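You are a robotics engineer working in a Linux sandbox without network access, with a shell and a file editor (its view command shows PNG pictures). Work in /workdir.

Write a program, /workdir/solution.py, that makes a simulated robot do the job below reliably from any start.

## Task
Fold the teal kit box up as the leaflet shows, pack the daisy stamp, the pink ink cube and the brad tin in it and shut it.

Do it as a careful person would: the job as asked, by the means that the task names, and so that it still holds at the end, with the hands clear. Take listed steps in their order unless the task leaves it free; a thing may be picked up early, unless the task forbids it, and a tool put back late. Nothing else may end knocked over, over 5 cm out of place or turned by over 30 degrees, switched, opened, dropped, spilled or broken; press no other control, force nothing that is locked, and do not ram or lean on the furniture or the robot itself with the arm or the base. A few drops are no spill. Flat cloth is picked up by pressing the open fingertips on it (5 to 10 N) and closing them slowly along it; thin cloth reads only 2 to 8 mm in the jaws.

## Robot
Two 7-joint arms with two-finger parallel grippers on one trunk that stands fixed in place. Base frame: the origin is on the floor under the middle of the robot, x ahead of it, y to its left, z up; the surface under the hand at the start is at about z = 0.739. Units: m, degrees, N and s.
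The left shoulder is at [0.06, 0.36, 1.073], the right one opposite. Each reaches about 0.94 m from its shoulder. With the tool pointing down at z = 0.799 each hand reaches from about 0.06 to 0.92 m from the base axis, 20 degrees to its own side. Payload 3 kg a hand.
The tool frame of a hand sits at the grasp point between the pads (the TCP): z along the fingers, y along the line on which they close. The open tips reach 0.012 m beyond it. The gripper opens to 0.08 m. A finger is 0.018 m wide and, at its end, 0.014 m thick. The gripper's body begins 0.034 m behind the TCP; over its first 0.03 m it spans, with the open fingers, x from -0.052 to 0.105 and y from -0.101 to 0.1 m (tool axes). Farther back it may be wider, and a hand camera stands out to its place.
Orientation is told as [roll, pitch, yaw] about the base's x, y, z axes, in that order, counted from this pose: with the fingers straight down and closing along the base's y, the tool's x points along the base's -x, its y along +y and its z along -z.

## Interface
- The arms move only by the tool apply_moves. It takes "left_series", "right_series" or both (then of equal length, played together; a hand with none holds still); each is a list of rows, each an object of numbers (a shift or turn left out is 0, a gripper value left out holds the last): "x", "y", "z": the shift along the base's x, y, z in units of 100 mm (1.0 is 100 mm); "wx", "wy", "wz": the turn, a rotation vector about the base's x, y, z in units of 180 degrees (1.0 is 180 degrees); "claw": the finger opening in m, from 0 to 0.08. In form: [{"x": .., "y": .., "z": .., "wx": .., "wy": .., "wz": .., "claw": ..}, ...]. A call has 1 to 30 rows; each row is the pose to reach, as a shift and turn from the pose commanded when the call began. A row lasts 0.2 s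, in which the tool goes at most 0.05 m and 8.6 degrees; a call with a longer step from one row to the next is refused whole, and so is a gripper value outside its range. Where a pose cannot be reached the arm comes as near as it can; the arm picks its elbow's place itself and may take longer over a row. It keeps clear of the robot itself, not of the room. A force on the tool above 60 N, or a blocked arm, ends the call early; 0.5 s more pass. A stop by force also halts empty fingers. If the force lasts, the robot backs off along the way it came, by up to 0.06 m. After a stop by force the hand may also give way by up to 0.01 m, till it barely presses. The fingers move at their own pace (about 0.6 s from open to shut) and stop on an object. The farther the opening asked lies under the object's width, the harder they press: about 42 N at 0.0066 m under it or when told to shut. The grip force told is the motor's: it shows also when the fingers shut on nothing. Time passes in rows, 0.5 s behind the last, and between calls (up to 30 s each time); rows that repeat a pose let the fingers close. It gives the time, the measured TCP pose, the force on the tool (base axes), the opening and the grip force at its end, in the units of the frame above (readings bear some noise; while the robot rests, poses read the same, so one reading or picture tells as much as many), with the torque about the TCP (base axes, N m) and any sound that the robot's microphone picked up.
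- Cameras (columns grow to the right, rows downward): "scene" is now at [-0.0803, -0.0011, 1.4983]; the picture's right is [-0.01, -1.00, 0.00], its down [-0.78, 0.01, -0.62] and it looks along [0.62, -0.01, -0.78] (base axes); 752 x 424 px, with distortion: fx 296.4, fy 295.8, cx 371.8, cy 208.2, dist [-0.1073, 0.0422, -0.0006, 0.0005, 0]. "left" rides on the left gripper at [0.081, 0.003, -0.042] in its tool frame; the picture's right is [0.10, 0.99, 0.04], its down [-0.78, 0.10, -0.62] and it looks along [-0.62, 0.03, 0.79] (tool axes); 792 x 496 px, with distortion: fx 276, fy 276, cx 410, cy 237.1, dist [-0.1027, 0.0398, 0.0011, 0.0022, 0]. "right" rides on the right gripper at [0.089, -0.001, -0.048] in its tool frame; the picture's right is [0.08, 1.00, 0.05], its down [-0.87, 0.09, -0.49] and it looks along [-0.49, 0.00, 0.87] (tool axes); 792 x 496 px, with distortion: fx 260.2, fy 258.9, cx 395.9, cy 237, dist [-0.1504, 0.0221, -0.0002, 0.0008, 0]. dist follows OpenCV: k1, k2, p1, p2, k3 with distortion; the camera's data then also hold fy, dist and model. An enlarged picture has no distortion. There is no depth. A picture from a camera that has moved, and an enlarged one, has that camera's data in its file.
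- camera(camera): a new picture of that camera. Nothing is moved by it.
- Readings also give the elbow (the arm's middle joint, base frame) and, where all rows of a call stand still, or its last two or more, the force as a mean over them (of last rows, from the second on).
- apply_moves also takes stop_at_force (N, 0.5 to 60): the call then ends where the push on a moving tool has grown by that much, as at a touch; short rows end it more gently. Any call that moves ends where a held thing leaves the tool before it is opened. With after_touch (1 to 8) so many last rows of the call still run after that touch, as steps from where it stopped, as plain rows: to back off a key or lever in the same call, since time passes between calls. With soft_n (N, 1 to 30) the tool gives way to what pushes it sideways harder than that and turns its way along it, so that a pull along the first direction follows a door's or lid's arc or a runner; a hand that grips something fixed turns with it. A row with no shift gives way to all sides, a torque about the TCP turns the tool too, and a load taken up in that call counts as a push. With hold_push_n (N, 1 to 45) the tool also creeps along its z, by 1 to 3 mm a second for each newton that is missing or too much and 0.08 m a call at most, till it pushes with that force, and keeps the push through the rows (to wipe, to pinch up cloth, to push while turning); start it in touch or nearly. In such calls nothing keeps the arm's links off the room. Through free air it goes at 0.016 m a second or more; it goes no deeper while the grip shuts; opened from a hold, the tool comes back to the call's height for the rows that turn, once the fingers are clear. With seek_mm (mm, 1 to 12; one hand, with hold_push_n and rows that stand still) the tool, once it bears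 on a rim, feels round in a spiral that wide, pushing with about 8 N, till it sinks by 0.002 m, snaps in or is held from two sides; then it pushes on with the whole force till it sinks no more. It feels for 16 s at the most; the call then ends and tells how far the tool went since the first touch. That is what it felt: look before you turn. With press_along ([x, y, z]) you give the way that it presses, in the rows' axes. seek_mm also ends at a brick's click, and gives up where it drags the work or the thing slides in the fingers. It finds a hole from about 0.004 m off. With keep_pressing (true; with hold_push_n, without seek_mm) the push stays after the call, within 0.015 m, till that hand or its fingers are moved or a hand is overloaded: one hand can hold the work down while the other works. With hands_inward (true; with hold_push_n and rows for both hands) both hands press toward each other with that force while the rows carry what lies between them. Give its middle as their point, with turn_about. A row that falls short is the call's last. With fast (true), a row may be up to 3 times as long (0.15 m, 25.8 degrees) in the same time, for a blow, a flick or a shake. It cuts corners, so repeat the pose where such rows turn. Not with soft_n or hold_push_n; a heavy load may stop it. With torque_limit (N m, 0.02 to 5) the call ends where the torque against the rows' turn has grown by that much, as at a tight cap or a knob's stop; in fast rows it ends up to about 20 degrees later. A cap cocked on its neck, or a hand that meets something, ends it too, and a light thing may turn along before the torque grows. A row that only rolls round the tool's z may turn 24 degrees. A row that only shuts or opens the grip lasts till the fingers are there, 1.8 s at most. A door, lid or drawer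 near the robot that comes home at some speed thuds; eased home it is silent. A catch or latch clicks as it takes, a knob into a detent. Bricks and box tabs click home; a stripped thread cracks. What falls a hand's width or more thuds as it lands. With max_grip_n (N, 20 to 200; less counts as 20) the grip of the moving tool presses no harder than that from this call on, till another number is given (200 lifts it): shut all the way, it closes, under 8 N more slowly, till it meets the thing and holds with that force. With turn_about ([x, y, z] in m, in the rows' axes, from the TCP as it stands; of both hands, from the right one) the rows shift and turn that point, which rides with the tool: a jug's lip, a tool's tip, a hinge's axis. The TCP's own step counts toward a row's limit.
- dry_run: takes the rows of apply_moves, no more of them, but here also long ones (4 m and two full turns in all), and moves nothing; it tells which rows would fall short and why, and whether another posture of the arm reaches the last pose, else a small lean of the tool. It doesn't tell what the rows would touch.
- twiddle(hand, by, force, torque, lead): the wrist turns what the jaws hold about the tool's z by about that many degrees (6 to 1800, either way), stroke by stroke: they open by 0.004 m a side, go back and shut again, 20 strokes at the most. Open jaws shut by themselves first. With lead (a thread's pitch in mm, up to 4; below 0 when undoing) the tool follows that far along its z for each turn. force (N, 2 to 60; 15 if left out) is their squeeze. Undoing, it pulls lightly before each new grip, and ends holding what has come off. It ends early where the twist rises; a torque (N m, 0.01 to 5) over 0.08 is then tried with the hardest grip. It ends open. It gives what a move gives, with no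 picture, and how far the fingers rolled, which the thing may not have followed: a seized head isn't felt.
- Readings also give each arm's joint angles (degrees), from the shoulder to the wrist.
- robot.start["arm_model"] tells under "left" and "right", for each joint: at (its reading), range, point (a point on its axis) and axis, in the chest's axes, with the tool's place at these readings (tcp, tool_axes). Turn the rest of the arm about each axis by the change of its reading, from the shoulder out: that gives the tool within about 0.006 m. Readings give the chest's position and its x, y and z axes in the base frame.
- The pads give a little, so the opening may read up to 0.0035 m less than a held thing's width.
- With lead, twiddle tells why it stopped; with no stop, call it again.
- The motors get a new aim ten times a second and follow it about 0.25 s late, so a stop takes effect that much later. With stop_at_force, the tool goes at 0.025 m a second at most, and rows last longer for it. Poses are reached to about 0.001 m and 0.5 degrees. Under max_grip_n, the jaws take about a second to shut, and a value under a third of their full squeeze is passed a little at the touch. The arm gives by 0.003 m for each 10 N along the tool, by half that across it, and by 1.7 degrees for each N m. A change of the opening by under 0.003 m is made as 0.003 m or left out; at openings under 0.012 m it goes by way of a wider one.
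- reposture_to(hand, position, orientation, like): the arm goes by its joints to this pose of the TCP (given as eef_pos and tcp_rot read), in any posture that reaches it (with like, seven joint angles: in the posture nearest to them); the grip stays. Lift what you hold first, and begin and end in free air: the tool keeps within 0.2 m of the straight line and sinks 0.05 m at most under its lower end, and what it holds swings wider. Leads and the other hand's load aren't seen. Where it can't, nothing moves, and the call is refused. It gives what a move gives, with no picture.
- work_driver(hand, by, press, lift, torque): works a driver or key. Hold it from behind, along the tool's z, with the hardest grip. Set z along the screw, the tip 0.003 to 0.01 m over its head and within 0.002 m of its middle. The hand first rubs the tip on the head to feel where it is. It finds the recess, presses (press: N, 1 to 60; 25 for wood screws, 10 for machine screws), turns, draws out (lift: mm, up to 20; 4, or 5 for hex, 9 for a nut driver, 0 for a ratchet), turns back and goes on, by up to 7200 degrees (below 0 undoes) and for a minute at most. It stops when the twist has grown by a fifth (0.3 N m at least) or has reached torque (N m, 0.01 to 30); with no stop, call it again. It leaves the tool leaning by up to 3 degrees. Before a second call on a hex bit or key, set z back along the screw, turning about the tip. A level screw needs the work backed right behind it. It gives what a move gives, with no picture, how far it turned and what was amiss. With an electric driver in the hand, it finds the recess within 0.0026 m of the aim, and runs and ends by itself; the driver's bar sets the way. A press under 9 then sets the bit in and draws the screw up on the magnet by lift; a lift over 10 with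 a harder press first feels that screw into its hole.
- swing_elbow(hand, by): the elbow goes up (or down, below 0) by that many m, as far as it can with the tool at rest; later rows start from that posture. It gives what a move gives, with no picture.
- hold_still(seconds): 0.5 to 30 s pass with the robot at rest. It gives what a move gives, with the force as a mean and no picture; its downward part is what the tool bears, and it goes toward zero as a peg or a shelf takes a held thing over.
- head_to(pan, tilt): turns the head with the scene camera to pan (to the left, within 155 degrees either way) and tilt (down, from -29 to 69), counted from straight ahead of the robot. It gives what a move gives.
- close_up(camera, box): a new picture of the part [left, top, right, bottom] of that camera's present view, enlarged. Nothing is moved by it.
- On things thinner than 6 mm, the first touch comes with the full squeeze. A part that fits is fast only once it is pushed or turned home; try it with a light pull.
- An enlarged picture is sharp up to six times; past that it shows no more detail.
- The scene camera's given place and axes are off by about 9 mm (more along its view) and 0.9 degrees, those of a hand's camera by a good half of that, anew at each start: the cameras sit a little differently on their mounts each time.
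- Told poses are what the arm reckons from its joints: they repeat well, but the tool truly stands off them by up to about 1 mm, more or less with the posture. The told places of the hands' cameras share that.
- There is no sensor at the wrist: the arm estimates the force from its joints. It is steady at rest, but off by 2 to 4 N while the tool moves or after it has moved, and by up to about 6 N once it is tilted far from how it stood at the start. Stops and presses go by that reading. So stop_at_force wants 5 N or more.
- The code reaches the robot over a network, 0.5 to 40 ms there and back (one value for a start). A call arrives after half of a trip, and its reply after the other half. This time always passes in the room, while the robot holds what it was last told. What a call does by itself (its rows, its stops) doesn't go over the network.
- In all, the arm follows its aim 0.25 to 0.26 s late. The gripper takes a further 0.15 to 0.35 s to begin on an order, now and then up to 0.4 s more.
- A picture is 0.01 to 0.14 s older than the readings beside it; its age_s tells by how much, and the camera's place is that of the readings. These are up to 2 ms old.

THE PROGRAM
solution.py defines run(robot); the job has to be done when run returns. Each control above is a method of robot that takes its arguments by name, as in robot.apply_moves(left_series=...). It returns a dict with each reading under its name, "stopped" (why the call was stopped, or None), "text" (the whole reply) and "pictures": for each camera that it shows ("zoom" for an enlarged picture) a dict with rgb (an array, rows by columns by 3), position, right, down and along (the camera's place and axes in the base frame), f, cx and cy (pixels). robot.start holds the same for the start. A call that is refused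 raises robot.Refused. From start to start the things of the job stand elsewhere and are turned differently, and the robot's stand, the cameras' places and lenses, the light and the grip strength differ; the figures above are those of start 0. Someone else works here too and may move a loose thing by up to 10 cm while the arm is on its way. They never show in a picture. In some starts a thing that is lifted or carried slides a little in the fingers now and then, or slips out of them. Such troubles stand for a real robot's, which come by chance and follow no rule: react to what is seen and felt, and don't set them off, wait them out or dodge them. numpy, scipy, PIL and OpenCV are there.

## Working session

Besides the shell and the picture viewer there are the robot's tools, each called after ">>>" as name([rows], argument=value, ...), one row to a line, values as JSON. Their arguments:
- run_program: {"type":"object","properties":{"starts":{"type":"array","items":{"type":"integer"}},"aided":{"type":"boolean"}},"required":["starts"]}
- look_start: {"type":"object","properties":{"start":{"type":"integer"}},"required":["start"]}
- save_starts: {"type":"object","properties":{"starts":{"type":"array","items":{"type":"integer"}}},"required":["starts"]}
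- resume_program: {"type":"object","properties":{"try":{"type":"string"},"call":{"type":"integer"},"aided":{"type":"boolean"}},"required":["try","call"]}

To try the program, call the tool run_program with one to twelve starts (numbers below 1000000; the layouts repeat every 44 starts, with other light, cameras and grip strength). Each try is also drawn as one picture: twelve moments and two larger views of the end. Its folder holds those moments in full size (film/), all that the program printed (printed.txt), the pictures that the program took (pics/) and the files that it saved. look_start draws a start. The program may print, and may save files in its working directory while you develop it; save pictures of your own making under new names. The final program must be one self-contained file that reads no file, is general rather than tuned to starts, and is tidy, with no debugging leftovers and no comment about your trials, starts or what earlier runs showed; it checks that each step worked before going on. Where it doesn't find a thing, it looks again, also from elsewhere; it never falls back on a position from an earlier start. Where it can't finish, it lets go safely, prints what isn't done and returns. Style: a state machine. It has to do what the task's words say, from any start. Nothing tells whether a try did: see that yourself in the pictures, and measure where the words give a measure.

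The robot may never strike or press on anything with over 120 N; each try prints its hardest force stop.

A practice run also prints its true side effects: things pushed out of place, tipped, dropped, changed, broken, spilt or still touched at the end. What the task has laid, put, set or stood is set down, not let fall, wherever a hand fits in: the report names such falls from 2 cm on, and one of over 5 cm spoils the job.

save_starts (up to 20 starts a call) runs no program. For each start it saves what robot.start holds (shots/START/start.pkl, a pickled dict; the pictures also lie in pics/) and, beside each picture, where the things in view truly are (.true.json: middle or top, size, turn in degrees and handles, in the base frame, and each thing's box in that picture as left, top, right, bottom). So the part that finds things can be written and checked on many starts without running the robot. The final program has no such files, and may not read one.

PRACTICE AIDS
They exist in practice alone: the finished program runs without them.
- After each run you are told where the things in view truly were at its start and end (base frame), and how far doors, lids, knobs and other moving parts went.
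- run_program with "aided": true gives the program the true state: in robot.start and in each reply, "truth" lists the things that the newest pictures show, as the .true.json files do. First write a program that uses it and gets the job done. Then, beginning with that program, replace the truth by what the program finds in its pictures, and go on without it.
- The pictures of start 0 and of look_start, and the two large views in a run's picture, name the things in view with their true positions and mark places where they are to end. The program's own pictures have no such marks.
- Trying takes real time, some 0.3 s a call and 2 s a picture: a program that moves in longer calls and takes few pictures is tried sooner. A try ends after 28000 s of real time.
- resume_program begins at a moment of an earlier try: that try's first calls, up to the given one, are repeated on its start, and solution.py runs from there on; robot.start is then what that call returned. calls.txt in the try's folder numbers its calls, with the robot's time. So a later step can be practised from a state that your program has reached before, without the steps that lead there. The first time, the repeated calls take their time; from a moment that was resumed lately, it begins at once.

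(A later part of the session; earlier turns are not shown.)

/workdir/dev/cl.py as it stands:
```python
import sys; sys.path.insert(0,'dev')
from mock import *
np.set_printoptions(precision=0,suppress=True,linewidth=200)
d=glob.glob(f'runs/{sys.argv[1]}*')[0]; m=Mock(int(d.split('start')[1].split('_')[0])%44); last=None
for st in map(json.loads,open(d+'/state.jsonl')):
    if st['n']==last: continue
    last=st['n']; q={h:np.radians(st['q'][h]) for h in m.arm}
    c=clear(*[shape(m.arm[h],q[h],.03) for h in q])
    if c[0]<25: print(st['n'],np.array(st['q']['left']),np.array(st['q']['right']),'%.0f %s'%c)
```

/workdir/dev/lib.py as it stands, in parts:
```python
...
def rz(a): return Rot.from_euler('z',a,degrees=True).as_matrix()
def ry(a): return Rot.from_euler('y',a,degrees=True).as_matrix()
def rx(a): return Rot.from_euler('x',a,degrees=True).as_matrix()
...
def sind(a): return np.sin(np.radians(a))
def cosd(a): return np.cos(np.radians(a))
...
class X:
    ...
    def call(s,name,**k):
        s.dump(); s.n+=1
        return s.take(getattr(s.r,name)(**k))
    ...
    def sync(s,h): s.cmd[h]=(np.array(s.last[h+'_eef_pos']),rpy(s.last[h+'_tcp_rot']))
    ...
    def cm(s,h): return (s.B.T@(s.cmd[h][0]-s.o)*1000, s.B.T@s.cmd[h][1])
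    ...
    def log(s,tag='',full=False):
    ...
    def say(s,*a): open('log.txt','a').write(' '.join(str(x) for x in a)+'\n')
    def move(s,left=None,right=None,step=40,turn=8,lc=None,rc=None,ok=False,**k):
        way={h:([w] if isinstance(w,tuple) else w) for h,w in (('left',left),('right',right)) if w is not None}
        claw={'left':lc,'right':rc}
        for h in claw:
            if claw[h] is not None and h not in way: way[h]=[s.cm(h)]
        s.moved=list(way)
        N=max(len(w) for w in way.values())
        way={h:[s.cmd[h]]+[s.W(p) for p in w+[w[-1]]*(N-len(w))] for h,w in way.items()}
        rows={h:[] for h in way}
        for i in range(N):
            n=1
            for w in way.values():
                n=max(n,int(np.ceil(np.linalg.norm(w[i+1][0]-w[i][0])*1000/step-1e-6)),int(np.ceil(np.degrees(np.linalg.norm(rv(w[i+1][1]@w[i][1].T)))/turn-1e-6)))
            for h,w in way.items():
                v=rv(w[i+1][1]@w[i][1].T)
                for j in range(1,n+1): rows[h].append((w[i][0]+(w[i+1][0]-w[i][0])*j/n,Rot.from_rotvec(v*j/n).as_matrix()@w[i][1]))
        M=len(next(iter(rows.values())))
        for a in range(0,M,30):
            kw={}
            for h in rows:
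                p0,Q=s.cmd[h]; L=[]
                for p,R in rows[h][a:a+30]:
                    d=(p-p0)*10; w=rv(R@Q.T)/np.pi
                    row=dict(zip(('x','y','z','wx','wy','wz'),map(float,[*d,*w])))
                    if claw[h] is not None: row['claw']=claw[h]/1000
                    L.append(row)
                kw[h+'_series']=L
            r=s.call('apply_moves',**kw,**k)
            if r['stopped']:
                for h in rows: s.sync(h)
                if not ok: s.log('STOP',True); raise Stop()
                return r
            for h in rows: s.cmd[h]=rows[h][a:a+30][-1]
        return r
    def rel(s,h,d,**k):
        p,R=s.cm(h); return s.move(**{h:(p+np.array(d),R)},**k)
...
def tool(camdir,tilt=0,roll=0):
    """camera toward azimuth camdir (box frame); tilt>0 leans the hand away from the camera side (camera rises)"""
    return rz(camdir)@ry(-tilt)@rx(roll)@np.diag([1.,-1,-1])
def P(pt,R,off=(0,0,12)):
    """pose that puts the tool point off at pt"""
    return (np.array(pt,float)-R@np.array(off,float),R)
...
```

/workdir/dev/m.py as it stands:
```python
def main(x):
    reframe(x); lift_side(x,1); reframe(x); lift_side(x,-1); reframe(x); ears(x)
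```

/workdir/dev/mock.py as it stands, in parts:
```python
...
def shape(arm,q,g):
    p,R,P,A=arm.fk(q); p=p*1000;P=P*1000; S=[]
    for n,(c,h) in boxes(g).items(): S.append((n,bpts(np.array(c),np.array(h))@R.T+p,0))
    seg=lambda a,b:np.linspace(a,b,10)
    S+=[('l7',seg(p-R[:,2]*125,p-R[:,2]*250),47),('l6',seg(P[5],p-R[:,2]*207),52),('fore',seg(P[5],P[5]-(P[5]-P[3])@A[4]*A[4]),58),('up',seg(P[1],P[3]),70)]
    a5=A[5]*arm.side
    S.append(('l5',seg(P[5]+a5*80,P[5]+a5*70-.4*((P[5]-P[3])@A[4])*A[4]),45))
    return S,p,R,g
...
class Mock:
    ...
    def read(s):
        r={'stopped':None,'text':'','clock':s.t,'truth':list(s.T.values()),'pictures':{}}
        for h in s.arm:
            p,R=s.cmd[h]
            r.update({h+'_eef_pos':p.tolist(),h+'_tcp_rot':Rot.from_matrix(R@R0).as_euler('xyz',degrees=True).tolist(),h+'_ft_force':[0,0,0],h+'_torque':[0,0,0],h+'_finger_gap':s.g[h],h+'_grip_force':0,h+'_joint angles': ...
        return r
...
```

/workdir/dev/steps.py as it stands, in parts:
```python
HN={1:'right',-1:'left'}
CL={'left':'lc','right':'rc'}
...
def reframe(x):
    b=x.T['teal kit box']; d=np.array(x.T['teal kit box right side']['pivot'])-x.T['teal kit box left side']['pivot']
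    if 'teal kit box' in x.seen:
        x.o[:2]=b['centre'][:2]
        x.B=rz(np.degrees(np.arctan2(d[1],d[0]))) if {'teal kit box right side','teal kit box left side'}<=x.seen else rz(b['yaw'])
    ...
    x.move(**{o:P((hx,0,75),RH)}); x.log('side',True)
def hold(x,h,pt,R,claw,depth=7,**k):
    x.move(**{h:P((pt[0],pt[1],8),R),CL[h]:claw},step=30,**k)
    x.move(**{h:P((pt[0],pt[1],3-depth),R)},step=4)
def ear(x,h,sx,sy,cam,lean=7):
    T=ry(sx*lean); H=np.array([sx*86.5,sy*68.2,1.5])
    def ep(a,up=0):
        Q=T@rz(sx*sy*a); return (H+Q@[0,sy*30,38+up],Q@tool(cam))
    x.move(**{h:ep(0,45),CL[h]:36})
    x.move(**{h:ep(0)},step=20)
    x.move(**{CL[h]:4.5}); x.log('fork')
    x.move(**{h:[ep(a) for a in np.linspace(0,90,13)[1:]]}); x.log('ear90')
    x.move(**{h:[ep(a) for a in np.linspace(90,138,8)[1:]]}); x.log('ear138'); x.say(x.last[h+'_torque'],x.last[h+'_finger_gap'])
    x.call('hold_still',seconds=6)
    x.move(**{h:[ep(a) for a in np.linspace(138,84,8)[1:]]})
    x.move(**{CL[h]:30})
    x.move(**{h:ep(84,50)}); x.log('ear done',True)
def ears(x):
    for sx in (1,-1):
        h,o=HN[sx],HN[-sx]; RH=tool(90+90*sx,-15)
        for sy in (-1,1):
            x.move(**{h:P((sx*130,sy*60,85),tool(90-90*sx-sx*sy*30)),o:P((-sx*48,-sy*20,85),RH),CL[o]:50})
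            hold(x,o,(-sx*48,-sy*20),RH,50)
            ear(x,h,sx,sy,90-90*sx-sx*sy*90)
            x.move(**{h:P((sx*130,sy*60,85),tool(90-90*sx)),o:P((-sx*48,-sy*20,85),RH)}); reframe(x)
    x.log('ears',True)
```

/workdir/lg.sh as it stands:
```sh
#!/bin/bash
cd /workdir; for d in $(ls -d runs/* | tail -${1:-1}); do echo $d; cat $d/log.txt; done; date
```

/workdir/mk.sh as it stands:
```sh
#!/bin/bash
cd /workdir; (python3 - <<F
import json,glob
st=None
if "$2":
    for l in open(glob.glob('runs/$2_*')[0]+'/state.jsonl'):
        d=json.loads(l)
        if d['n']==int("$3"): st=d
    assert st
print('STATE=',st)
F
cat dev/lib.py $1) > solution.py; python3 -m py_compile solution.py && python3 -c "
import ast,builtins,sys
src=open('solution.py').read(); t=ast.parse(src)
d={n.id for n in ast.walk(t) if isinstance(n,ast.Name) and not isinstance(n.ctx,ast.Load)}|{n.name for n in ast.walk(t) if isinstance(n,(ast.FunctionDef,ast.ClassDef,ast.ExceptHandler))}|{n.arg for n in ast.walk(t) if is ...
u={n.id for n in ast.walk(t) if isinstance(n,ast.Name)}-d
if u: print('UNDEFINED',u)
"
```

```bash
cd /workdir; ./lg.sh; python3 dev/cl.py 016
```

```text
runs/016_start17
#5 lifted R(99.4,1.1,46.4) F(3,2,2) | RS=95 box(-1,3,1) y-87 t0  
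#6 let go R(148.0,-0.4,35.3) F(-1,-0,1) | RS=46 box(1,3,1) y-88 t0  
#7 up L(-34.0,2.9,16.0) F(-3,-2,19) R(75.4,0.3,42.3) F(6,-0,-0) | RS=129   
#8 over R(69.9,0.1,38.3) F(8,-2,3) | RS=139 RFE=-8 RBE=-8   
#9 held R(69.6,0.2,38.1) F(8,-1,3) | RFE=-10 RBE=-10 box(0,3,1) y-88 t0  
#11 side L(-34.5,0.4,86.5) F(2,-1,-0) R(131.1,0.5,81.6) F(-1,2,-1) | RS=82 box(0,1,1) y-88 t0  
#16 lifted L(-100.1,-0.1,46.7) F(-2,-3,4) | LS=94 box(2,3,1) y-88 t0  
#17 let go L(-148.1,-0.6,34.9) F(1,-2,0) | LS=45 box(0,3,1) y-88 t0  
#18 up L(-75.9,0.8,43.0) F(-4,-2,1) R(34.5,3.2,16.5) F(4,-1,26) | RS=82 LS=127   
#19 over L(-70.0,0.3,38.5) F(-7,-4,4) | LS=138 LFE=-6 LBE=-6   
#20 held L(-69.7,0.3,38.3) F(-7,-3,4) | LFE=-8 LBE=-8   
#22 side L(-131.5,-0.1,81.4) F(1,-0,2) R(34.4,0.0,86.6) F(-0,1,0) | RS=82 LS=82 box(0,2,1) y-88 t0  
#28 fork R(91.5,-98.2,38.9) F(0,0,1) |  box(1,1,1) y-88 t0  
#29 ear90 R(61.3,-68.2,43.3) F(1,1,0) | RS=83 RFE=86   
#30 ear138 R(70.7,-46.2,42.0) F(-0,-0,1) | RS=80 RFE=132   
[-0.01, 0.04, 0.16] 0.0053
#34 ear done L(-49.9,21.5,16.8) F(2,-3,18) R(67.5,-71.1,92.1) F(-0,-1,0) | RS=80 LS=82 RFE=77   
#41 fork R(91.5,98.5,39.7) F(0,1,0) | RBE=2   
#42 ear90 R(61.4,68.7,43.1) F(2,1,1) | RS=84 RBE=89   
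#43 ear138 R(70.5,46.6,42.1) F(-0,1,1) | RS=80 RBE=134   
[0.16, 0.14, -0.03] 0.0053
#47 ear done L(-50.4,-18.5,16.8) F(-3,-4,21) R(67.6,70.7,92.6) F(1,1,-0) | RS=78 LS=82 RFE=77 RBE=79 box(1,1,1) y-87 t0  
#54 fork L(-89.0,-98.5,40.4) F(4,-1,0) | RS=92 LS=66 LFE=-2 RBE=77 box(13,-2,1) y-86 t0  
#55 STOP L(-61.5,-71.2,42.5) F(2,-1,2) R(49.7,22.8,18.4) F(-2,1,4) | RS=90 LS=75 RFE=74 LFE=77 RBE=78 box(14,1,1) y-88 t0 stopped in row 12 (left hand): the held thing left the tool; the commanded pose is now the 
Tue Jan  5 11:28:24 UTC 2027
5 [ 23.  35.  14. 125.  -1.  15. -53.] [ -7.  27.  31. 138.  31.  14. -12.] 23 blk/body
8 [ 23.  35.  14. 125.  -1.  15. -53.] [ -2.  29.  28. 136.  -8.  14. -64.] 20 blk/blk
9 [ 23.  35.  14. 125.  -1.  15. -53.] [ -2.  29.  28. 136.  -8.  14. -64.] 20 blk/blk
16 [  5.  28.  28. 135.  37.  10.  -5.] [  5.  34.  23. 130. -15.  15. -53.] 23 body/blk
19 [ 10.  31.  23. 131.  -6.  14. -53.] [  5.  34.  23. 130. -15.  15. -54.] 19 blk/blk
20 [ 10.  31.  23. 131.  -6.  14. -53.] [  5.  34.  23. 130. -15.  15. -54.] 20 blk/blk
```

```bash
cd /workdir
python3 - <<'E'
s=open('dev/lib.py').read()
s=s.replace("        for a in range(0,M,30):\n","        a=0\n        while a<M:\n")
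s=s.replace("""                if not ok: s.log""","""                if 'left the tool' in r['stopped']:
                    a+=int(r['stopped'].split('row ')[1].split()[0]); a=min(a,M-1); continue
                if not ok: s.log""")
s=s.replace("""s.cmd[h]=rows[h][a:a+30][-1]
""","""s.cmd[h]=rows[h][a:a+30][-1]
            a+=30
""")
open('dev/lib.py','w').write(s)
s=open('dev/steps.py').read()
s=s.replace("-sy*20","-sy*8").replace("CL[o]:50","CL[o]:40").replace("RH,50)","RH,40)")
s+='''def chain(f,t,r,off=1.5):
    d=lambda a:np.array([0,-cosd(a),sind(a)])
    return np.array([0,-71.6,1.5])+49.1*d(f)+6.7*d(f+t/2)+r*d(f+t)+off*d(f+t-90)
def front(x,G=34):
    RH=tool(90,-15)
    def fp(pt,t=0):
        R=rx(t)@tool(180); return P(pt,R,(0,(G/2+14)*np.sign(R[1,1]),12))
    x.move(left=fp((0,-183,85)),right=P((60,108,85),RH),lc=G,rc=70)
    x.move(right=P((0,108,85),RH)); hold(x,'right',(0,108),RH,70,9)
    x.move(left=fp((0,-183,5)),step=30); x.move(left=fp((0,-183,.3)),step=4); x.log('down',True)
    x.move(left=[fp((0,y,.3)) for y in (-177,-173,-170.5)]+[fp(chain(0,t,np.interp(t,[0,10,40,60],[42.5,41,40,37]),1.2),np.interp(t,[0,25,60],[0,2,12])) for t in range(0,31,5)]); x.log('t30')
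    x.move(left=[fp(chain(0,t,np.interp(t,[0,10,40,60],[42.5,41,40,37]),1.2),np.interp(t,[0,25,60],[0,2,12])) for t in range(35,71,5)]); x.log('t70')
    for f0 in (0,30,60):
        x.move(left=[fp(chain(f,70+f/9,37),np.interp(f,[30,90],[12,0])) for f in range(f0+5,f0+31,5)]); x.log(f'f{f0+30}')
    x.call('camera',camera='left')
    x.move(left=[fp(chain(90,t,37)) for t in (85,90)]); x.log('flat')
    for z in (45,35,25,18):
        x.move(left=P((0,-74+G/2,z),tool(180)),step=4); x.log(f'z{z}')
    x.call('camera',camera='left')
    for g in (26,20,15):
        x.move(left=P((0,-73.5+g/2,18),tool(180)),lc=g,step=1); x.log(f'g{g}'); x.say(x.last['left_finger_gap'],x.last['left_grip_force'])
    x.move(left=P((0,-68.3,18),tool(180)),lc=8,step=1); x.log('shut'); x.say(x.last['left_finger_gap'],x.last['left_grip_force'])
    x.rel('left',(0,0,-5),step=2); x.log('press'); x.say(x.last['text'][-300:])
    x.call('camera',camera='left')
    x.move(lc=30); x.log('open',True)
'''
open('dev/steps.py','w').write(s)
open('dev/m.py','w').write('''def main(x):
    reframe(x); ears(x); reframe(x); front(x)
''')
s=open('dev/mock.py').read()
s=s.replace("    S.append(('l5'","    if 0: S.append(('l5'")
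open('dev/mock.py','w').write(s)
E
./mk.sh "dev/steps.py dev/m.py" 016 22; python3 dev/mock.py 17 | head -12
```

```text
#29 clear 14 blk/body low 16 lcam joint 22 rJ4 err 0 ['main:200', 'ears:171', 'ear:159']
#42 clear 14 blk/body low 16 lcam joint 53 rJ4 err 0 ['main:200', 'ears:171', 'ear:159']
#55 clear 14 body/blk low 16 rcam joint 28 lJ4 err 0 ['main:200', 'ears:171', 'ear:159']
#68 clear 14 body/blk low 16 rcam joint 57 lJ4 err 0 ['main:200', 'ears:171', 'ear:159']
#85 clear 19 l7/fore low 14 rcam joint 41 lJ4 err 0 ['main:200', 'front:187']
#87 clear 19 l7/fore low 14 rcam joint 47 lJ4 err 0 ['main:200', 'front:189']
#88 clear 17 l7/fore low 14 rcam joint 48 lJ4 err 0 ['main:200', 'front:191']
#89 clear 17 l7/fore low 14 rcam joint 48 lJ4 err 0 ['main:200', 'front:191']
#90 clear 19 l7/fore low 14 rcam joint 49 lJ4 err 0 ['main:200', 'front:191']
calls 99 time 121
```

>>> resume_program(try="016_start17", call=22, aided=true)

```text
start 17: the program crashed; ended at 139 s after 38 calls; force stops 0; side effects: kit box left front ear is still touched; kit box right front ear is still touched; picture: runs/017_start17/film.png
truly, at the start (base frame, m): teal kit box middle [0.505, -0.032, 0.751], turned -88.0 degrees; daisy stamp middle [0.418, 0.217, 0.765], turned -20.0 degrees; teal kit box inside top [0.507, -0.032, 0.752], turned -88.0 degrees; pink ink cube middle [0.412, 0.287, 0.766], turned 36.0 degrees; brad tin middle [0.438, 0.399, 0.765], turned 20.0 degrees; teal kit box front wall middle [0.409, -0.036, 0.751], turned to -0.0 degrees (shut 90.0, open 0.0); teal kit box wall top middle [0.381, -0.038, 0.751], turned to -0.0 degrees (shut 90.0, open 0.0); teal kit box inner wall middle [0.354, -0.039, 0.751], turned to -0.0 degrees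 (shut 90.0, open 0.0); teal kit box right front ear middle [0.412, -0.147, 0.751], turned to -0.0 degrees (shut 90.0, open 0.0); teal kit box left front ear middle [0.403, 0.074, 0.751], turned to -0.0 degrees (shut 90.0, open 0.0); teal kit box right side middle [0.51, -0.144, 0.751], turned to 0.0 degrees (shut 90.0, open 0.0); teal kit box left side middle [0.5, 0.079, 0.751], turned to -0.0 degrees (shut 90.0, open 0.0); kit goods board middle [0.423, 0.299, 0.752], turned 165.0 degrees; teal kit box back wall middle [0.601, -0.028, 0.751], turned to -0.0 degrees (shut 90.0, open 0.0); teal kit box right back ear middle [0.605, -0.139, 0.751], turned to 0.0 degrees (shut 90.0, open 0.0); teal kit box left back ear middle [0.596, 0.082, 0.751], turned to 0.0 degrees (shut 90.0, open 0.0)
truly, at the end (base frame, m): teal kit box middle [0.523, -0.033, 0.751], turned -80.0 degrees; daisy stamp middle [0.418, 0.217, 0.765], turned -20.0 degrees; teal kit box inside top [0.524, -0.033, 0.752], turned -80.0 degrees; pink ink cube middle [0.412, 0.287, 0.766], turned 36.0 degrees; brad tin middle [0.438, 0.399, 0.765], turned 20.0 degrees; teal kit box left front ear middle [0.442, 0.019, 0.783], turned to 86.6 degrees (shut 90.0, open 0.0); teal kit box right side middle [0.538, -0.119, 0.776], turned to 88.8 degrees (shut 90.0, open 0.0); teal kit box right front ear middle [0.453, -0.108, 0.776], turned to 62.0 degrees (shut 90.0, open 0.0); teal kit box left side middle [0.506, 0.059, 0.775], turned to 73.3 degrees (shut 90.0, open 0.0); teal kit box right back ear middle [0.606, -0.079, 0.776], turned to 77.3 degrees (shut 90.0, open 0.0); teal kit box front wall middle [0.428, -0.05, 0.751], turned to 0.0 degrees (shut 90.0, open 0.0); teal kit box wall top middle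 [0.401, -0.055, 0.751], turned to 0.0 degrees (shut 90.0, open 0.0); teal kit box inner wall middle [0.374, -0.06, 0.751], turned to -0.0 degrees (shut 90.0, open 0.0); teal kit box back wall middle [0.618, -0.016, 0.751], turned to -0.0 degrees (shut 90.0, open 0.0); teal kit box left back ear middle [0.601, 0.076, 0.774], turned to -0.9 degrees (shut 90.0, open 0.0); teal kit box lid middle [0.707, 0.0, 0.751], turned to 0.0 degrees (shut 90.0, open 0.0)
truly, parts that move: teal kit box front wall turns from 90 (shut) to 0 (open) degrees: -0 at the start, -0 to -0 on the way, 0 at the end; teal kit box wall top turns from 90 (shut) to 0 (open) degrees: -0 at the start, -0 to -0 on the way, 0 at the end; teal kit box inner wall turns from 90 (shut) to 0 (open) degrees: -0 at the start, -0 to -0 on the way, -0 at the end; teal kit box right front ear turns from 90 (shut) to 0 (open) degrees: -0 at the start, -9.9 to 132.9 on the way, 62 at the end; teal kit box left front ear turns from 90 (shut) to 0 (open) degrees: -0 at the start, -7.7 to 126.9 on the way, 86.6 at the end; teal kit box right side turns from 90 (shut) to 0 (open) degrees: 0 at the start, 0 to 139.3 on the way, 88.8 at the end; teal kit box left side turns from 90 (shut) to 0 (open) degrees: -0 at the start, -0 to 138.2 on the way, 73.3 at the end; teal kit box back wall turns from 90 (shut) to 0 (open) degrees: -0 at the start, -0 to -0 on the way, -0 at the end
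Traceback (most recent call last):
  File "solution.py", line 115, in run
    try: main(x)
         ~~~~^^^
  File "solution.py", line 200, in main
    reframe(x); ears(x); reframe(x); front(x)
                ~~~~^^^
  File "solution.py", line 171, in ears
    ear(x,h,sx,sy,90-90*sx-sx*sy*90)
    ~~~^^^^^^^^^^^^^^^^^^^^^^^^^^^^^
  File "solution.py", line 162, in ear
    x.move(**{h:[ep(a) for a in np.linspace(138,84,8)[1:]]})
    ~~~~~~^^^^^^^^^^^^^^^^^^^^^^^^^^^^^^^^^^^^^^^^^^^^^^^^^^
  File "solution.py", line 87, in move
    r=s.call('apply_moves',**kw,**k)
  File "solution.py", line 35, in call
    return s.take(getattr(s.r,name)(**k))
                  ~~~~~~~~~~~~~~~~~^^^^^
Refused: row 1 steps farther than a row can; nothing moved
```

```bash
cd /workdir; ./lg.sh | grep -v "fork\|ear90\|^\["
```

```text
runs/017_start17
#30 ear138 R(71.7,-45.6,42.0) F(-1,-1,-0) | RS=79 RFE=133   
#34 ear done L(-51.3,10.4,16.8) F(0,-2,17) R(67.8,-70.7,92.6) F(-1,-0,-1) | RS=80 LS=82 RFE=78   
#43 ear138 R(71.4,47.0,42.3) F(0,1,-0) | RS=78 RBE=136 box(0,1,1) y-87 t0  
#47 ear done L(-50.3,-6.0,16.6) F(1,-2,19) R(67.5,71.3,92.3) F(-2,2,-0) | RS=76 LS=82 RFE=78 RBE=79   
#57 ear138 L(-71.9,-46.3,42.1) F(3,-4,-0) | RS=89 LS=73 RFE=58 LFE=127 box(-0,16,1) y-81 t0  
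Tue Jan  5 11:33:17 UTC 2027
```

```bash
cd /workdir; python3 - <<'E'
s=open('dev/lib.py').read()
s=s.replace("a=min(a,M-1); continue","a=min(a,M-1); s.say('left the tool')\n                    return s.move(**{h:[(s.B.T@(p-s.o)*1000,s.B.T@R) for p,R in rows[h][a:]] for h in rows},step=step,turn=turn,ok=ok,**k)")
open('dev/lib.py','w').write(s)
s=open('dev/steps.py').read()
i=s.index('def ears(x):'); j=s.index('def chain')
s=s[:i]+'''def ears(x,sx):
    h,o=HN[sx],HN[-sx]; RH=tool(90+90*sx,-15); hp=(-48,0) if sx>0 else (55,175); g=60
    x.move(**{h:P((sx*130,-60,85),tool(90-90*sx)),o:P((*hp,85),RH),CL[o]:g})
    hold(x,o,hp,RH,g)
    for sy in (-1,1):
        ear(x,h,sx,sy,90-90*sx-sx*sy*90)
        x.move(**{h:P((sx*130,sy*60,85),tool(90-90*sx))}); reframe(x)
    x.move(**{o:P((*hp,85),RH)})
    x.log('ears',True)
'''+s[j:]
s=s.replace("{CL[h]:4.5}","{CL[h]:6}").replace("; x.log('fork')","").replace("; x.log('ear90')","").replace("; x.say(x.last[h+'_torque'],x.last[h+'_finger_gap'])","").replace("138","143").replace("143,8)","143,9)").replace("143,84,8","143,84,9")
open('dev/steps.py','w').write(s)
open('dev/m.py','w').write('''def main(x):
    x.move(right=P((130,60,85),tool(0))); x.rel('left',(0,0,80)); reframe(x); ears(x,-1); reframe(x); front(x)
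''')
E
./mk.sh "dev/steps.py dev/m.py" 017 47; python3 dev/mock.py 17 | head -12; head -3 runs/017*/calls.txt; wc -l runs/017*/calls.txt
```

```text
calls 98 time 77
1 3.0 s apply_moves
2 3.9 s apply_moves
3 5.0 s apply_moves
59 runs/017_start17/calls.txt
```

>>> resume_program(try="017_start17", call=47, aided=true)

```text
start 17: the program ran to its end; ended at 189 s after 45 calls; force stops 1, the hardest at 142 N; side effects: kit box inner is still touched; kit box back is still touched; picture: runs/018_start17/film.png
truly, at the start (base frame, m): teal kit box middle [0.505, -0.032, 0.751], turned -88.0 degrees; daisy stamp middle [0.418, 0.217, 0.765], turned -20.0 degrees; teal kit box inside top [0.507, -0.032, 0.752], turned -88.0 degrees; pink ink cube middle [0.412, 0.287, 0.766], turned 36.0 degrees; brad tin middle [0.438, 0.399, 0.765], turned 20.0 degrees; teal kit box front wall middle [0.409, -0.036, 0.751], turned to -0.0 degrees (shut 90.0, open 0.0); teal kit box wall top middle [0.381, -0.038, 0.751], turned to -0.0 degrees (shut 90.0, open 0.0); teal kit box inner wall middle [0.354, -0.039, 0.751], turned to -0.0 degrees (shut 90.0, open 0.0); teal kit box right front ear middle [0.412, -0.147, 0.751], turned to -0.0 degrees (shut 90.0, open 0.0); teal kit box left front ear middle [0.403, 0.074, 0.751], turned to -0.0 degrees (shut 90.0, open 0.0); teal kit box right side middle [0.51, -0.144, 0.751], turned to 0.0 degrees (shut 90.0, open 0.0); teal kit box left side middle [0.5, 0.079, 0.751], turned to -0.0 degrees (shut 90.0, open 0.0); kit goods board middle [0.423, 0.299, 0.752], turned 165.0 degrees; teal kit box back wall middle [0.601, -0.028, 0.751], turned to -0.0 degrees (shut 90.0, open 0.0); teal kit box right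 back ear middle [0.605, -0.139, 0.751], turned to 0.0 degrees (shut 90.0, open 0.0); teal kit box left back ear middle [0.596, 0.082, 0.751], turned to 0.0 degrees (shut 90.0, open 0.0)
truly, at the end (base frame, m): teal kit box middle [0.518, -0.033, 0.751], turned -87.0 degrees; daisy stamp middle [0.418, 0.217, 0.765], turned -20.0 degrees; teal kit box inside top [0.52, -0.033, 0.752], turned -87.0 degrees; pink ink cube middle [0.412, 0.287, 0.766], turned 36.0 degrees; brad tin middle [0.438, 0.399, 0.765], turned 20.0 degrees; teal kit box wall top middle [0.427, -0.038, 0.799], turned to 29.8 degrees (shut 90.0, open 0.0); teal kit box inner wall middle [0.451, -0.036, 0.8], turned to 90.0 degrees (shut 90.0, open 0.0); teal kit box back wall middle [0.614, -0.028, 0.751], turned to -0.0 degrees (shut 90.0, open 0.0); teal kit box front wall middle [0.436, -0.037, 0.773], turned to 65.8 degrees (shut 90.0, open 0.0); teal kit box right front ear middle [0.452, -0.094, 0.776], turned to 87.7 degrees (shut 90.0, open 0.0); teal kit box right back ear middle [0.594, -0.089, 0.776], turned to 79.3 degrees (shut 90.0, open 0.0); teal kit box left front ear middle [0.446, 0.021, 0.776], turned to 87.7 degrees (shut 90.0, open 0.0); teal kit box left back ear middle [0.588, 0.031, 0.776], turned to 80.1 degrees (shut 90.0, open 0.0); teal kit box lid middle [0.705, -0.023, 0.751], turned to 0.0 degrees (shut 90.0, open 0.0); teal kit box right side middle [0.523, -0.12, 0.776], turned to 88.9 degrees (shut 90.0, open 0.0); teal kit box left side middle [0.513, 0.054, 0.776], turned to 88.9 degrees (shut 90.0, open 0.0)
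truly, parts that move: teal kit box front wall turns from 90 (shut) to 0 (open) degrees: -0 at the start, -0 to 75.3 on the way, 65.8 at the end; teal kit box wall top turns from 90 (shut) to 0 (open) degrees: -0 at the start, -0 to 32 on the way, 29.8 at the end; teal kit box inner wall turns from 90 (shut) to 0 (open) degrees: -0 at the start, -0 to 90 on the way, 90 at the end; teal kit box right front ear turns from 90 (shut) to 0 (open) degrees: -0 at the start, -0.7 to 132.9 on the way, 87.7 at the end; teal kit box left front ear turns from 90 (shut) to 0 (open) degrees: -0 at the start, -0.9 to 135.2 on the way, 87.7 at the end; teal kit box right side turns from 90 (shut) to 0 (open) degrees: 0 at the start, 0 to 88.9 on the way, 88.9 at the end; teal kit box left side turns from 90 (shut) to 0 (open) degrees: -0 at the start, -0 to 88.9 on the way, 88.9 at the end; teal kit box back wall turns from 90 (shut) to 0 (open) degrees: -0 at the start, -0.4 to 2.6 on the way, -0 at the end
```

```bash
cd /workdir; ./lg.sh
```

```text
runs/018_start17
#57 ear143 L(-73.4,-44.2,42.5) F(3,-4,4) | LS=77 RFE=78 LFE=135 RBE=79 box(-1,2,1) y-87 t0  
#61 ear done L(-68.1,-71.3,92.5) F(-1,-1,-0) R(57.5,177.7,17.2) F(1,-2,19) | LS=77 RFE=78 LFE=79 RBE=79   
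#67 ear143 L(-73.0,44.7,42.3) F(4,0,3) | RS=76 LS=76 LBE=137 box(0,0,1) y-87 t0  
#71 ear done L(-67.8,71.2,92.2) F(0,-3,0) R(59.5,175.4,17.2) F(1,-2,19) | RS=76 LS=75 LFE=79 RBE=79 LBE=80   
#73 ears L(-130.2,59.5,97.0) F(1,-2,0) R(57.6,175.5,96.5) F(-0,1,1) | RS=76 LS=75 LFE=79 RBE=79 LBE=80 box(1,-1,1) y-87 t0  
#79 down L(-0.2,-214.3,12.4) F(-0,-2,2) R(-1.0,114.3,17.0) F(3,-5,26) | RS=76 LS=75 RBE=79 LBE=80 box(-2,2,1) y-87 t0  
#80 t30 L(-0.6,-197.4,31.6) F(-0,-10,1) | FW=7 WT=6 IW=5 box(-2,4,1) y-87 t0  
#81 t70 L(0.6,-174.2,45.6) F(2,-8,3) | WT=24 IW=41 FW=0 box(-2,5,1) y-87 t0  
#82 f30 L(0.2,-143.6,74.0) F(-0,-7,1) | FW=15 WT=31 IW=52 BW=3 box(-2,5,4) y-87 t3  
#83 f60 L(-0.2,-101.7,86.4) F(3,-6,2) | FW=51 WT=30 IW=55 BW=0 box(-2,5,2) y-87 t1  
#84 f90 L(-0.1,-85.7,85.0) F(3,-6,4) | RFE=81 LFE=81 FW=64 box(-2,5,1) y-87 t0  ['left hand out of reach, approached as far as the arm can: row 3 (row 3: the arm would meet the other arm; short by 0.005 m and 1.0 degrees)']
#86 flat L(-0.1,-84.2,78.9) F(1,-3,5) | RFE=80 LFE=80 FW=62 WT=32 IW=63   
#87 z45 L(0.1,-77.5,73.2) F(-1,-1,16) | RFE=87 LFE=88 FW=67 WT=30 IW=68   
#88 z35 L(0.8,-74.2,71.0) F(-6,2,31) | RFE=92 LFE=94 FW=71 WT=26 IW=72 box(-1,4,1) y-87 t0  
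#89 z25 L(1.1,-71.5,69.0) F(-8,6,47) | RS=78 LS=77 RFE=98 LFE=100 FW=75 IW=74   
#90 STOP L(2.3,-73.7,61.4) F(1,-1,6) R(-0.9,117.0,17.5) F(-0,1,2) | RS=89 LS=89 RFE=88 LFE=88 RBE=79 LBE=80 FW=66 WT=30 IW=90 box(0,8,1) y-87 t0 stopped in row 2 (left hand): the force on the tool passed its limit at 142 N (the reading 
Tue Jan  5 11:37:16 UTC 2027
```

```bash
cd /workdir
python3 - <<'E'
s=open('dev/lib.py').read()
s=s.replace("            if r['stopped']:\n","            if 'short by' in r['text'] and not r['stopped']: r['stopped']='short'\n            if r['stopped']:\n")
open('dev/lib.py','w').write(s)
s=open('dev/steps.py').read()
s=s.replace("T=ry(sx*lean); H","H").replace("Q=T@rz(sx*sy*a)","Q=ry(sx*np.interp(a,[0,70,140],[7,5,-4]))@rz(sx*sy*a)")
s=s.replace("R=rx(t)@tool(180); return P(pt,R,","R=rx(t)@tool(180); return P(np.add(pt,(X0,0,0)),R,").replace("G=34):","G=34,X0=-47):").replace("(0,-183,","(0,-186,").replace("(-177,-173,-170.5)","(-180,-176,-173.5)").replace("[42.5,41,40,37]","[45.5,44,43,40]").replace("f/9,37","f/9,39").replace("t,37)","t,39)")
s=s.replace("P((0,-74+G/2,z),tool(180)),step=4)","P((X0,-74+G/2,z),tool(180)),step=4,stop_at_force=12)").replace("P((0,-73.5","P((X0,-73.5").replace("P((0,-68.3","P((X0,-68.3").replace("for t in (85,90)])","for t in (85,90)],stop_at_force=12)").replace("step=2); x.log('press')","step=2,stop_at_force=20,ok=True); x.log('press')")
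open('dev/steps.py','w').write(s)
open('dev/m.py','w').write('''def main(x):
    reframe(x); ears(x,1); reframe(x); ears(x,-1); reframe(x); front(x)
''')
E
./mk.sh "dev/steps.py dev/m.py" 016 22; python3 dev/mock.py 17 | head -12
```

```text
#29 clear 11 blk/body low 16 lcam joint 22 rJ4 err 0 ['main:202', 'ears:172', 'ear:161']
#30 clear 18 body/body low 16 lcam joint 31 rJ4 err 0 ['main:202', 'ears:172', 'ear:162']
#39 clear 11 blk/body low 16 lcam joint 54 rJ4 err 0 ['main:202', 'ears:172', 'ear:161']
#40 clear 18 body/body low 16 lcam joint 52 rJ4 err 0 ['main:202', 'ears:172', 'ear:162']
calls 95 time 120
```

>>> resume_program(try="016_start17", call=22, aided=true)

```text
start 17: the program ran to its end; ended at 148 s after 46 calls; force stops 0; side effects: kit box lid is still touched; kit box left back ear is still touched; picture: runs/019_start17/film.png
truly, at the start (base frame, m): teal kit box middle [0.505, -0.032, 0.751], turned -88.0 degrees; daisy stamp middle [0.418, 0.217, 0.765], turned -20.0 degrees; teal kit box inside top [0.507, -0.032, 0.752], turned -88.0 degrees; pink ink cube middle [0.412, 0.287, 0.766], turned 36.0 degrees; brad tin middle [0.438, 0.399, 0.765], turned 20.0 degrees; teal kit box front wall middle [0.409, -0.036, 0.751], turned to -0.0 degrees (shut 90.0, open 0.0); teal kit box wall top middle [0.381, -0.038, 0.751], turned to -0.0 degrees (shut 90.0, open 0.0); teal kit box inner wall middle [0.354, -0.039, 0.751], turned to -0.0 degrees (shut 90.0, open 0.0); teal kit box right front ear middle [0.412, -0.147, 0.751], turned to -0.0 degrees (shut 90.0, open 0.0); teal kit box left front ear middle [0.403, 0.074, 0.751], turned to -0.0 degrees (shut 90.0, open 0.0); teal kit box right side middle [0.51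, -0.144, 0.751], turned to 0.0 degrees (shut 90.0, open 0.0); teal kit box left side middle [0.5, 0.079, 0.751], turned to -0.0 degrees (shut 90.0, open 0.0); kit goods board middle [0.423, 0.299, 0.752], turned 165.0 degrees; teal kit box back wall middle [0.601, -0.028, 0.751], turned to -0.0 degrees (shut 90.0, open 0.0); teal kit box right back ear middle [0.605, -0.139, 0.751], turned to 0.0 degrees (shut 90.0, open 0.0); teal kit box left back ear middle [0.596, 0.082, 0.751], turned to 0.0 degrees (shut 90.0, open 0.0)
truly, at the end (base frame, m): teal kit box middle [0.498, -0.042, 0.751], turned -80.0 degrees; daisy stamp middle [0.418, 0.217, 0.765], turned -20.0 degrees; teal kit box inside top [0.499, -0.041, 0.752], turned -80.0 degrees; pink ink cube middle [0.412, 0.287, 0.766], turned 36.0 degrees; brad tin middle [0.438, 0.399, 0.765], turned 20.0 degrees; teal kit box left back ear middle [0.539, 0.031, 0.776], turned to 123.8 degrees (shut 90.0, open 0.0); teal kit box right lid wing middle [0.702, -0.108, 0.751], turned to 0.1 degrees (shut 90.0, open 0.0); teal kit box left side middle [0.483, 0.044, 0.776], turned to 88.3 degrees (shut 90.0, open 0.0); teal kit box lid middle [0.682, -0.009, 0.751], turned to 0.0 degrees (shut 90.0, open 0.0); teal kit box back wall middle [0.592, -0.025, 0.751], turned to -0.0 degrees (shut 90.0, open 0.0); teal kit box right back ear middle [0.585, -0.091, 0.778], turned to 70.9 degrees (shut 90.0, open 0.0); teal kit box lid flap middle [0.767, 0.006, 0.751], turned to 0.0 degrees (shut 90.0, open 0.0); teal kit box left front ear middle [0.414, 0.003, 0.776], turned to 78.1 degrees (shut 90.0, open 0.0); teal kit box left lid wing middle [0.668, 0.09, 0.751], turned to 0.0 degrees (shut 90.0, open 0.0); teal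 kit box right side middle [0.513, -0.13, 0.775], turned to 82.8 degrees (shut 90.0, open 0.0); teal kit box front wall middle [0.403, -0.058, 0.751], turned to 0.3 degrees (shut 90.0, open 0.0)
truly, parts that move: teal kit box front wall turns from 90 (shut) to 0 (open) degrees: -0 at the start, -0 to 0.3 on the way, 0.3 at the end; teal kit box wall top turns from 90 (shut) to 0 (open) degrees: -0 at the start, -0 to -0 on the way, -0 at the end; teal kit box inner wall turns from 90 (shut) to 0 (open) degrees: -0 at the start, -0 to -0 on the way, -0 at the end; teal kit box right front ear turns from 90 (shut) to 0 (open) degrees: -0 at the start, -0.7 to 135.5 on the way, 76.8 at the end; teal kit box left front ear turns from 90 (shut) to 0 (open) degrees: -0 at the start, -0.9 to 134.3 on the way, 78.1 at the end; teal kit box right side turns from 90 (shut) to 0 (open) degrees: 0 at the start, 0 to 90.6 on the way, 82.8 at the end; teal kit box left side turns from 90 (shut) to 0 (open) degrees: -0 at the start, -0 to 88.3 on the way, 88.3 at the end; teal kit box back wall turns from 90 (shut) to 0 (open) degrees: -0 at the start, -0.2 to 0.1 on the way, -0 at the end
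```

```bash
cd /workdir; ./lg.sh
```

```text
runs/019_start17
#30 ear143 R(65.3,-44.9,37.8) F(-1,-1,2) | RS=87 LS=82 RFE=136 box(1,-0,1) y-88 t0  
left the tool
#35 ear done L(-50.2,1.1,17.3) F(3,-1,-0) R(61.7,-70.8,90.8) F(-0,2,0) | RS=79 LS=82 RFE=77 box(2,2,1) y-88 t0  
#41 ear143 R(65.6,45.2,38.4) F(-0,3,3) | RS=90 LS=78 RBE=126 box(9,-14,1) y-82 t0  
left the tool
#46 ear done L(-52.1,-1.0,17.5) F(2,-2,0) R(61.7,71.2,91.1) F(1,1,-1) | RS=83 LS=77 RFE=77 RBE=71 box(8,-14,1) y-80 t0  
#48 ears L(-50.8,1.6,106.3) F(1,-2,0) R(131.2,56.8,96.8) F(-1,-1,-0) | RS=83 LS=77 RFE=77 RBE=71 box(0,0,1) y-80 t0  
#56 ear143 L(-64.7,-43.0,48.0) F(2,1,1) | LS=87 LFE=134 box(0,1,1) y-80 t0  
#60 ear done L(-61.0,-70.7,100.9) F(1,-4,1) R(58.0,177.1,17.4) F(1,-3,19) | LS=81 RFE=77 LFE=78 RBE=71 box(0,2,1) y-80 t0  
#66 STOP L(-60.8,49.6,48.1) F(0,0,0) R(57.6,175.3,17.4) F(1,-3,19) | RS=83 LS=88 LFE=78 RBE=71 LBE=124 box(0,0,1) y-80 t0 short ['left hand out of reach, approached as far as the arm can: row 7 (row 7: the arm would meet the other arm; short by 0.003 m and 6.0 degrees)']
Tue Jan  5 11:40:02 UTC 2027
```

```bash
cd /workdir
sed -i "s/    if 0: S.append(('l5'/    S.append(('l5'/" dev/mock.py; sed -i 's/c\[0\]<25/c[0]<int(sys.argv[2])/' dev/cl.py; python3 dev/cl.py 018 40; echo; python3 dev/cl.py 019 40
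```

```text
83 [ 38.  20.  10. 134. -20.  24. -22.] [  -0.   58.   37.   86.  -30.   60. -138.] 39 body/l5
84 [ 35.  22.  12. 131. -16.  26. -27.] [  -0.   58.   37.   86.  -30.   60. -138.] 26 l6/l5
85 [ 35.  22.  12. 131. -16.  26. -27.] [  -0.   58.   37.   86.  -30.   60. -138.] 26 l6/l5
86 [ 35.  22.  11. 130. -17.  26. -27.] [  -0.   58.   37.   86.  -30.   60. -138.] 25 l6/l5
87 [ 36.  24.  10. 130. -18.  25. -26.] [  -0.   58.   37.   86.  -30.   60. -138.] 23 l6/l5
88 [ 37.  24.   9. 130. -19.  24. -25.] [  -0.   58.   37.   86.  -30.   60. -139.] 23 l6/l5
89 [ 37.  24.   8. 130. -20.  23. -24.] [  -0.   58.   37.   86.  -30.   60. -139.] 23 l6/l5
90 [ 39.  25.   7. 129. -22.  22. -22.] [  -0.   58.   37.   86.  -30.   60. -139.] 29 l6/l5
91 [ 39.  25.   7. 129. -22.  22. -22.] [  -0.   58.   37.   86.  -30.   60. -139.] 29 l6/l5

29 [ 10.  36.  23. 128.  -5.  10. -55.] [ 23.  21.  10. 143.  -6.  15. -54.] 35 blk/blk
30 [ 10.  36.  24. 128.  -5.  10. -55.] [ 40.  23.  -6. 138.  -2.  22.  -4.] 15 body/body
31 [ 10.  36.  24. 128.  -5.  10. -55.] [ 40.  23.  -7. 138.  -3.  22.  -3.] 15 body/body
32 [ 10.  36.  24. 128.  -5.  10. -55.] [ 30.  22.   4. 141.  -5.  18. -33.] 26 blk/blk
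33 [ 10.  36.  24. 128.  -5.  10. -55.] [ 19.  21.  14. 144.  -8.  14. -59.] 40 blk/blk
34 [ 10.  36.  24. 128.  -5.  10. -55.] [ 19.  21.  14. 144.  -8.  14. -59.] 40 blk/blk
40 [ 10.  36.  24. 128.  -5.  10. -55.] [ 12.  34.  15. 119. -13.  28. -57.] 35 blk/blk
41 [ 10.  36.  24. 128.  -5.  10. -55.] [  6.  33.  21. 121. -29.  32. -96.] 15 body/body
42 [ 10.  36.  24. 128.  -5.  10. -55.] [  6.  33.  20. 121. -29.  32. -95.] 16 body/body
43 [ 10.  36.  24. 128.  -5.  10. -55.] [  8.  34.  19. 120. -24.  31. -82.] 25 blk/blk
62 [ 34.  26.  -5. 120.  15.  30.  26.] [  2.  51.  23.  95.  -5.  34. -79.] 23 body/l5
65 [ 22.  33.  11. 117.  -9.  29. -41.] [  2.  51.  23.  95.  -5.  34. -79.] 23 l6/l5
66 [ 19.  33.  15. 118. -19.  34. -73.] [  2.  51.  23.  95.  -5.  34. -79.] 11 l6/l5
67 [ 19.  33.  15. 118. -19.  34. -73.] [  2.  51.  23.  95.  -5.  34. -79.] 11 l6/l5
```

```bash
cd /workdir; python3 - <<'E'
s=open('dev/lib.py').read()
s=s.replace("ok=False,**k):\n","ok=False,keep=False,**k):\n        old={h:s.cm(h) for h in s.cmd}\n")
s=s.replace("if claw[h] is not None and h not in way: way[h]=[s.cm(h)]","if h in way and not keep: s.sync(h)\n            if claw[h] is not None and h not in way: way[h]=[s.cm(h)]")
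open('dev/lib.py','w').write(s)
s=open('dev/steps.py').read()
i=s.index('def hold('); j=s.index('def ear(')
s=s[:i]+'''def hold(x,h,pt,R,claw,force=22,z=3):
    x.move(**{h:P((pt[0],pt[1],z+3),R),CL[h]:claw},step=30)
    x.call('apply_moves',**{h+'_series':[{}]*3},hold_push_n=force,keep_pressing=True,press_along=[0,0,-1]); x.moved=[h]; x.log('hold')
'''+s[j:]
i=s.index('def ears('); j=s.index('def chain')
s=s[:i]+'''def ears(x,sx,sys,hp):
    h,o=HN[sx],HN[-sx]; RH=tool(90+90*sx,-15); g=60
    x.move(**{h:P((sx*130,sys[0]*60,85),tool(90-90*sx)),o:P((*hp,85),RH),CL[o]:g})
    hold(x,o,hp,RH,g)
    for sy in sys:
        ear(x,h,sx,sy,90-90*sx-sx*sy*90)
        x.move(**{h:P((sx*130,sy*60,85),tool(90-90*sx))}); reframe(x)
    x.move(**{o:P((*hp,85),RH)})
    x.log('ears',True); reframe(x)
'''+s[j:]
s=s.replace("RH=tool(90,-15)","RH=tool(0,-15)").replace("X0=-47","X0=0").replace("(0,-186,","(0,-183,").replace("(-180,-176,-173.5)","(-177,-173,-170.5)").replace("[45.5,44,43,40]","[42.5,41,40,38]").replace("f/9,39","f/9,38").replace("t,39)","t,38)")
s=s.replace("right=P((60,108,85),RH),lc=G,rc=70)","right=P((45,185,85),RH),lc=G,rc=80)").replace("x.move(right=P((0,108,85),RH)); hold(x,'right',(0,108),RH,70,9)","hold(x,'right',(45,185),RH,80,28)")
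s=s.replace("x.move(left=[fp(chain(0,t,np.interp(t,[0,10,40,60],[42.5,41,40,38]),1.2),np.interp(t,[0,25,60],[0,2,12])) for t in range(35,71,5)])","x.move(left=[fp(chain(0,t,np.interp(t,[0,10,40,60],[42.5,41,40,38]),1.2),np.interp(t,[0,25,60],[0,2,12])) for t in range(35,71,5)],keep=True)").replace("range(f0+5,f0+31,5)])","range(f0+5,f0+31,5)],keep=True)").replace("stop_at_force=12)","stop_at_force=12,keep=True)")
open('dev/steps.py','w').write(s)
open('dev/m.py','w').write('''def main(x):
    reframe(x); ears(x,1,(-1,1),(-52,0)); ears(x,-1,(1,),(55,-150)); ears(x,-1,(-1,),(55,185)); front(x)
''')
E
sed -i 's/ears(x,-1,(1,),(55,-150))/ears(x,-1,(1,),(30,-125),tool(-90,-10))/' dev/m.py
sed -i 's/def ears(x,sx,sys,hp):/def ears(x,sx,sys,hp,RH=None):/; s/RH=tool(90+90\*sx,-15); g=60/RH=tool(90+90*sx,-15) if RH is None else RH; g=60/' dev/steps.py
./mk.sh "dev/steps.py dev/m.py" 016 22; python3 dev/mock.py 17 | tail -12
```

```text
#29 clear 12 blk/body low 26 lcam joint 22 rJ4 err 0 ['main:204', 'ears:174', 'ear:163']
#30 clear 14 l5/l5 low 26 lcam joint 31 rJ4 err 0 ['main:204', 'ears:174', 'ear:164']
#32 clear 18 l5/l5 low 26 lcam joint 29 rJ4 err 0 ['main:204', 'ears:174', 'ear:166']
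#39 clear 12 blk/body low 26 lcam joint 54 rJ4 err 0 ['main:204', 'ears:174', 'ear:163']
#40 clear 19 body/body low 26 lcam joint 52 rJ4 err 0 ['main:204', 'ears:174', 'ear:164']
#84 clear 17 l7/l5 low 26 rcam joint 41 lJ4 err 0 ['main:204', 'front:191']
#86 clear 17 l7/l5 low 26 rcam joint 47 lJ4 err 0 ['main:204', 'front:193']
#87 clear 18 l7/l5 low 26 rcam joint 48 lJ4 err 0 ['main:204', 'front:195']
#88 clear 19 l7/l5 low 26 rcam joint 48 lJ4 err 0 ['main:204', 'front:195']
calls 98 time 125
```

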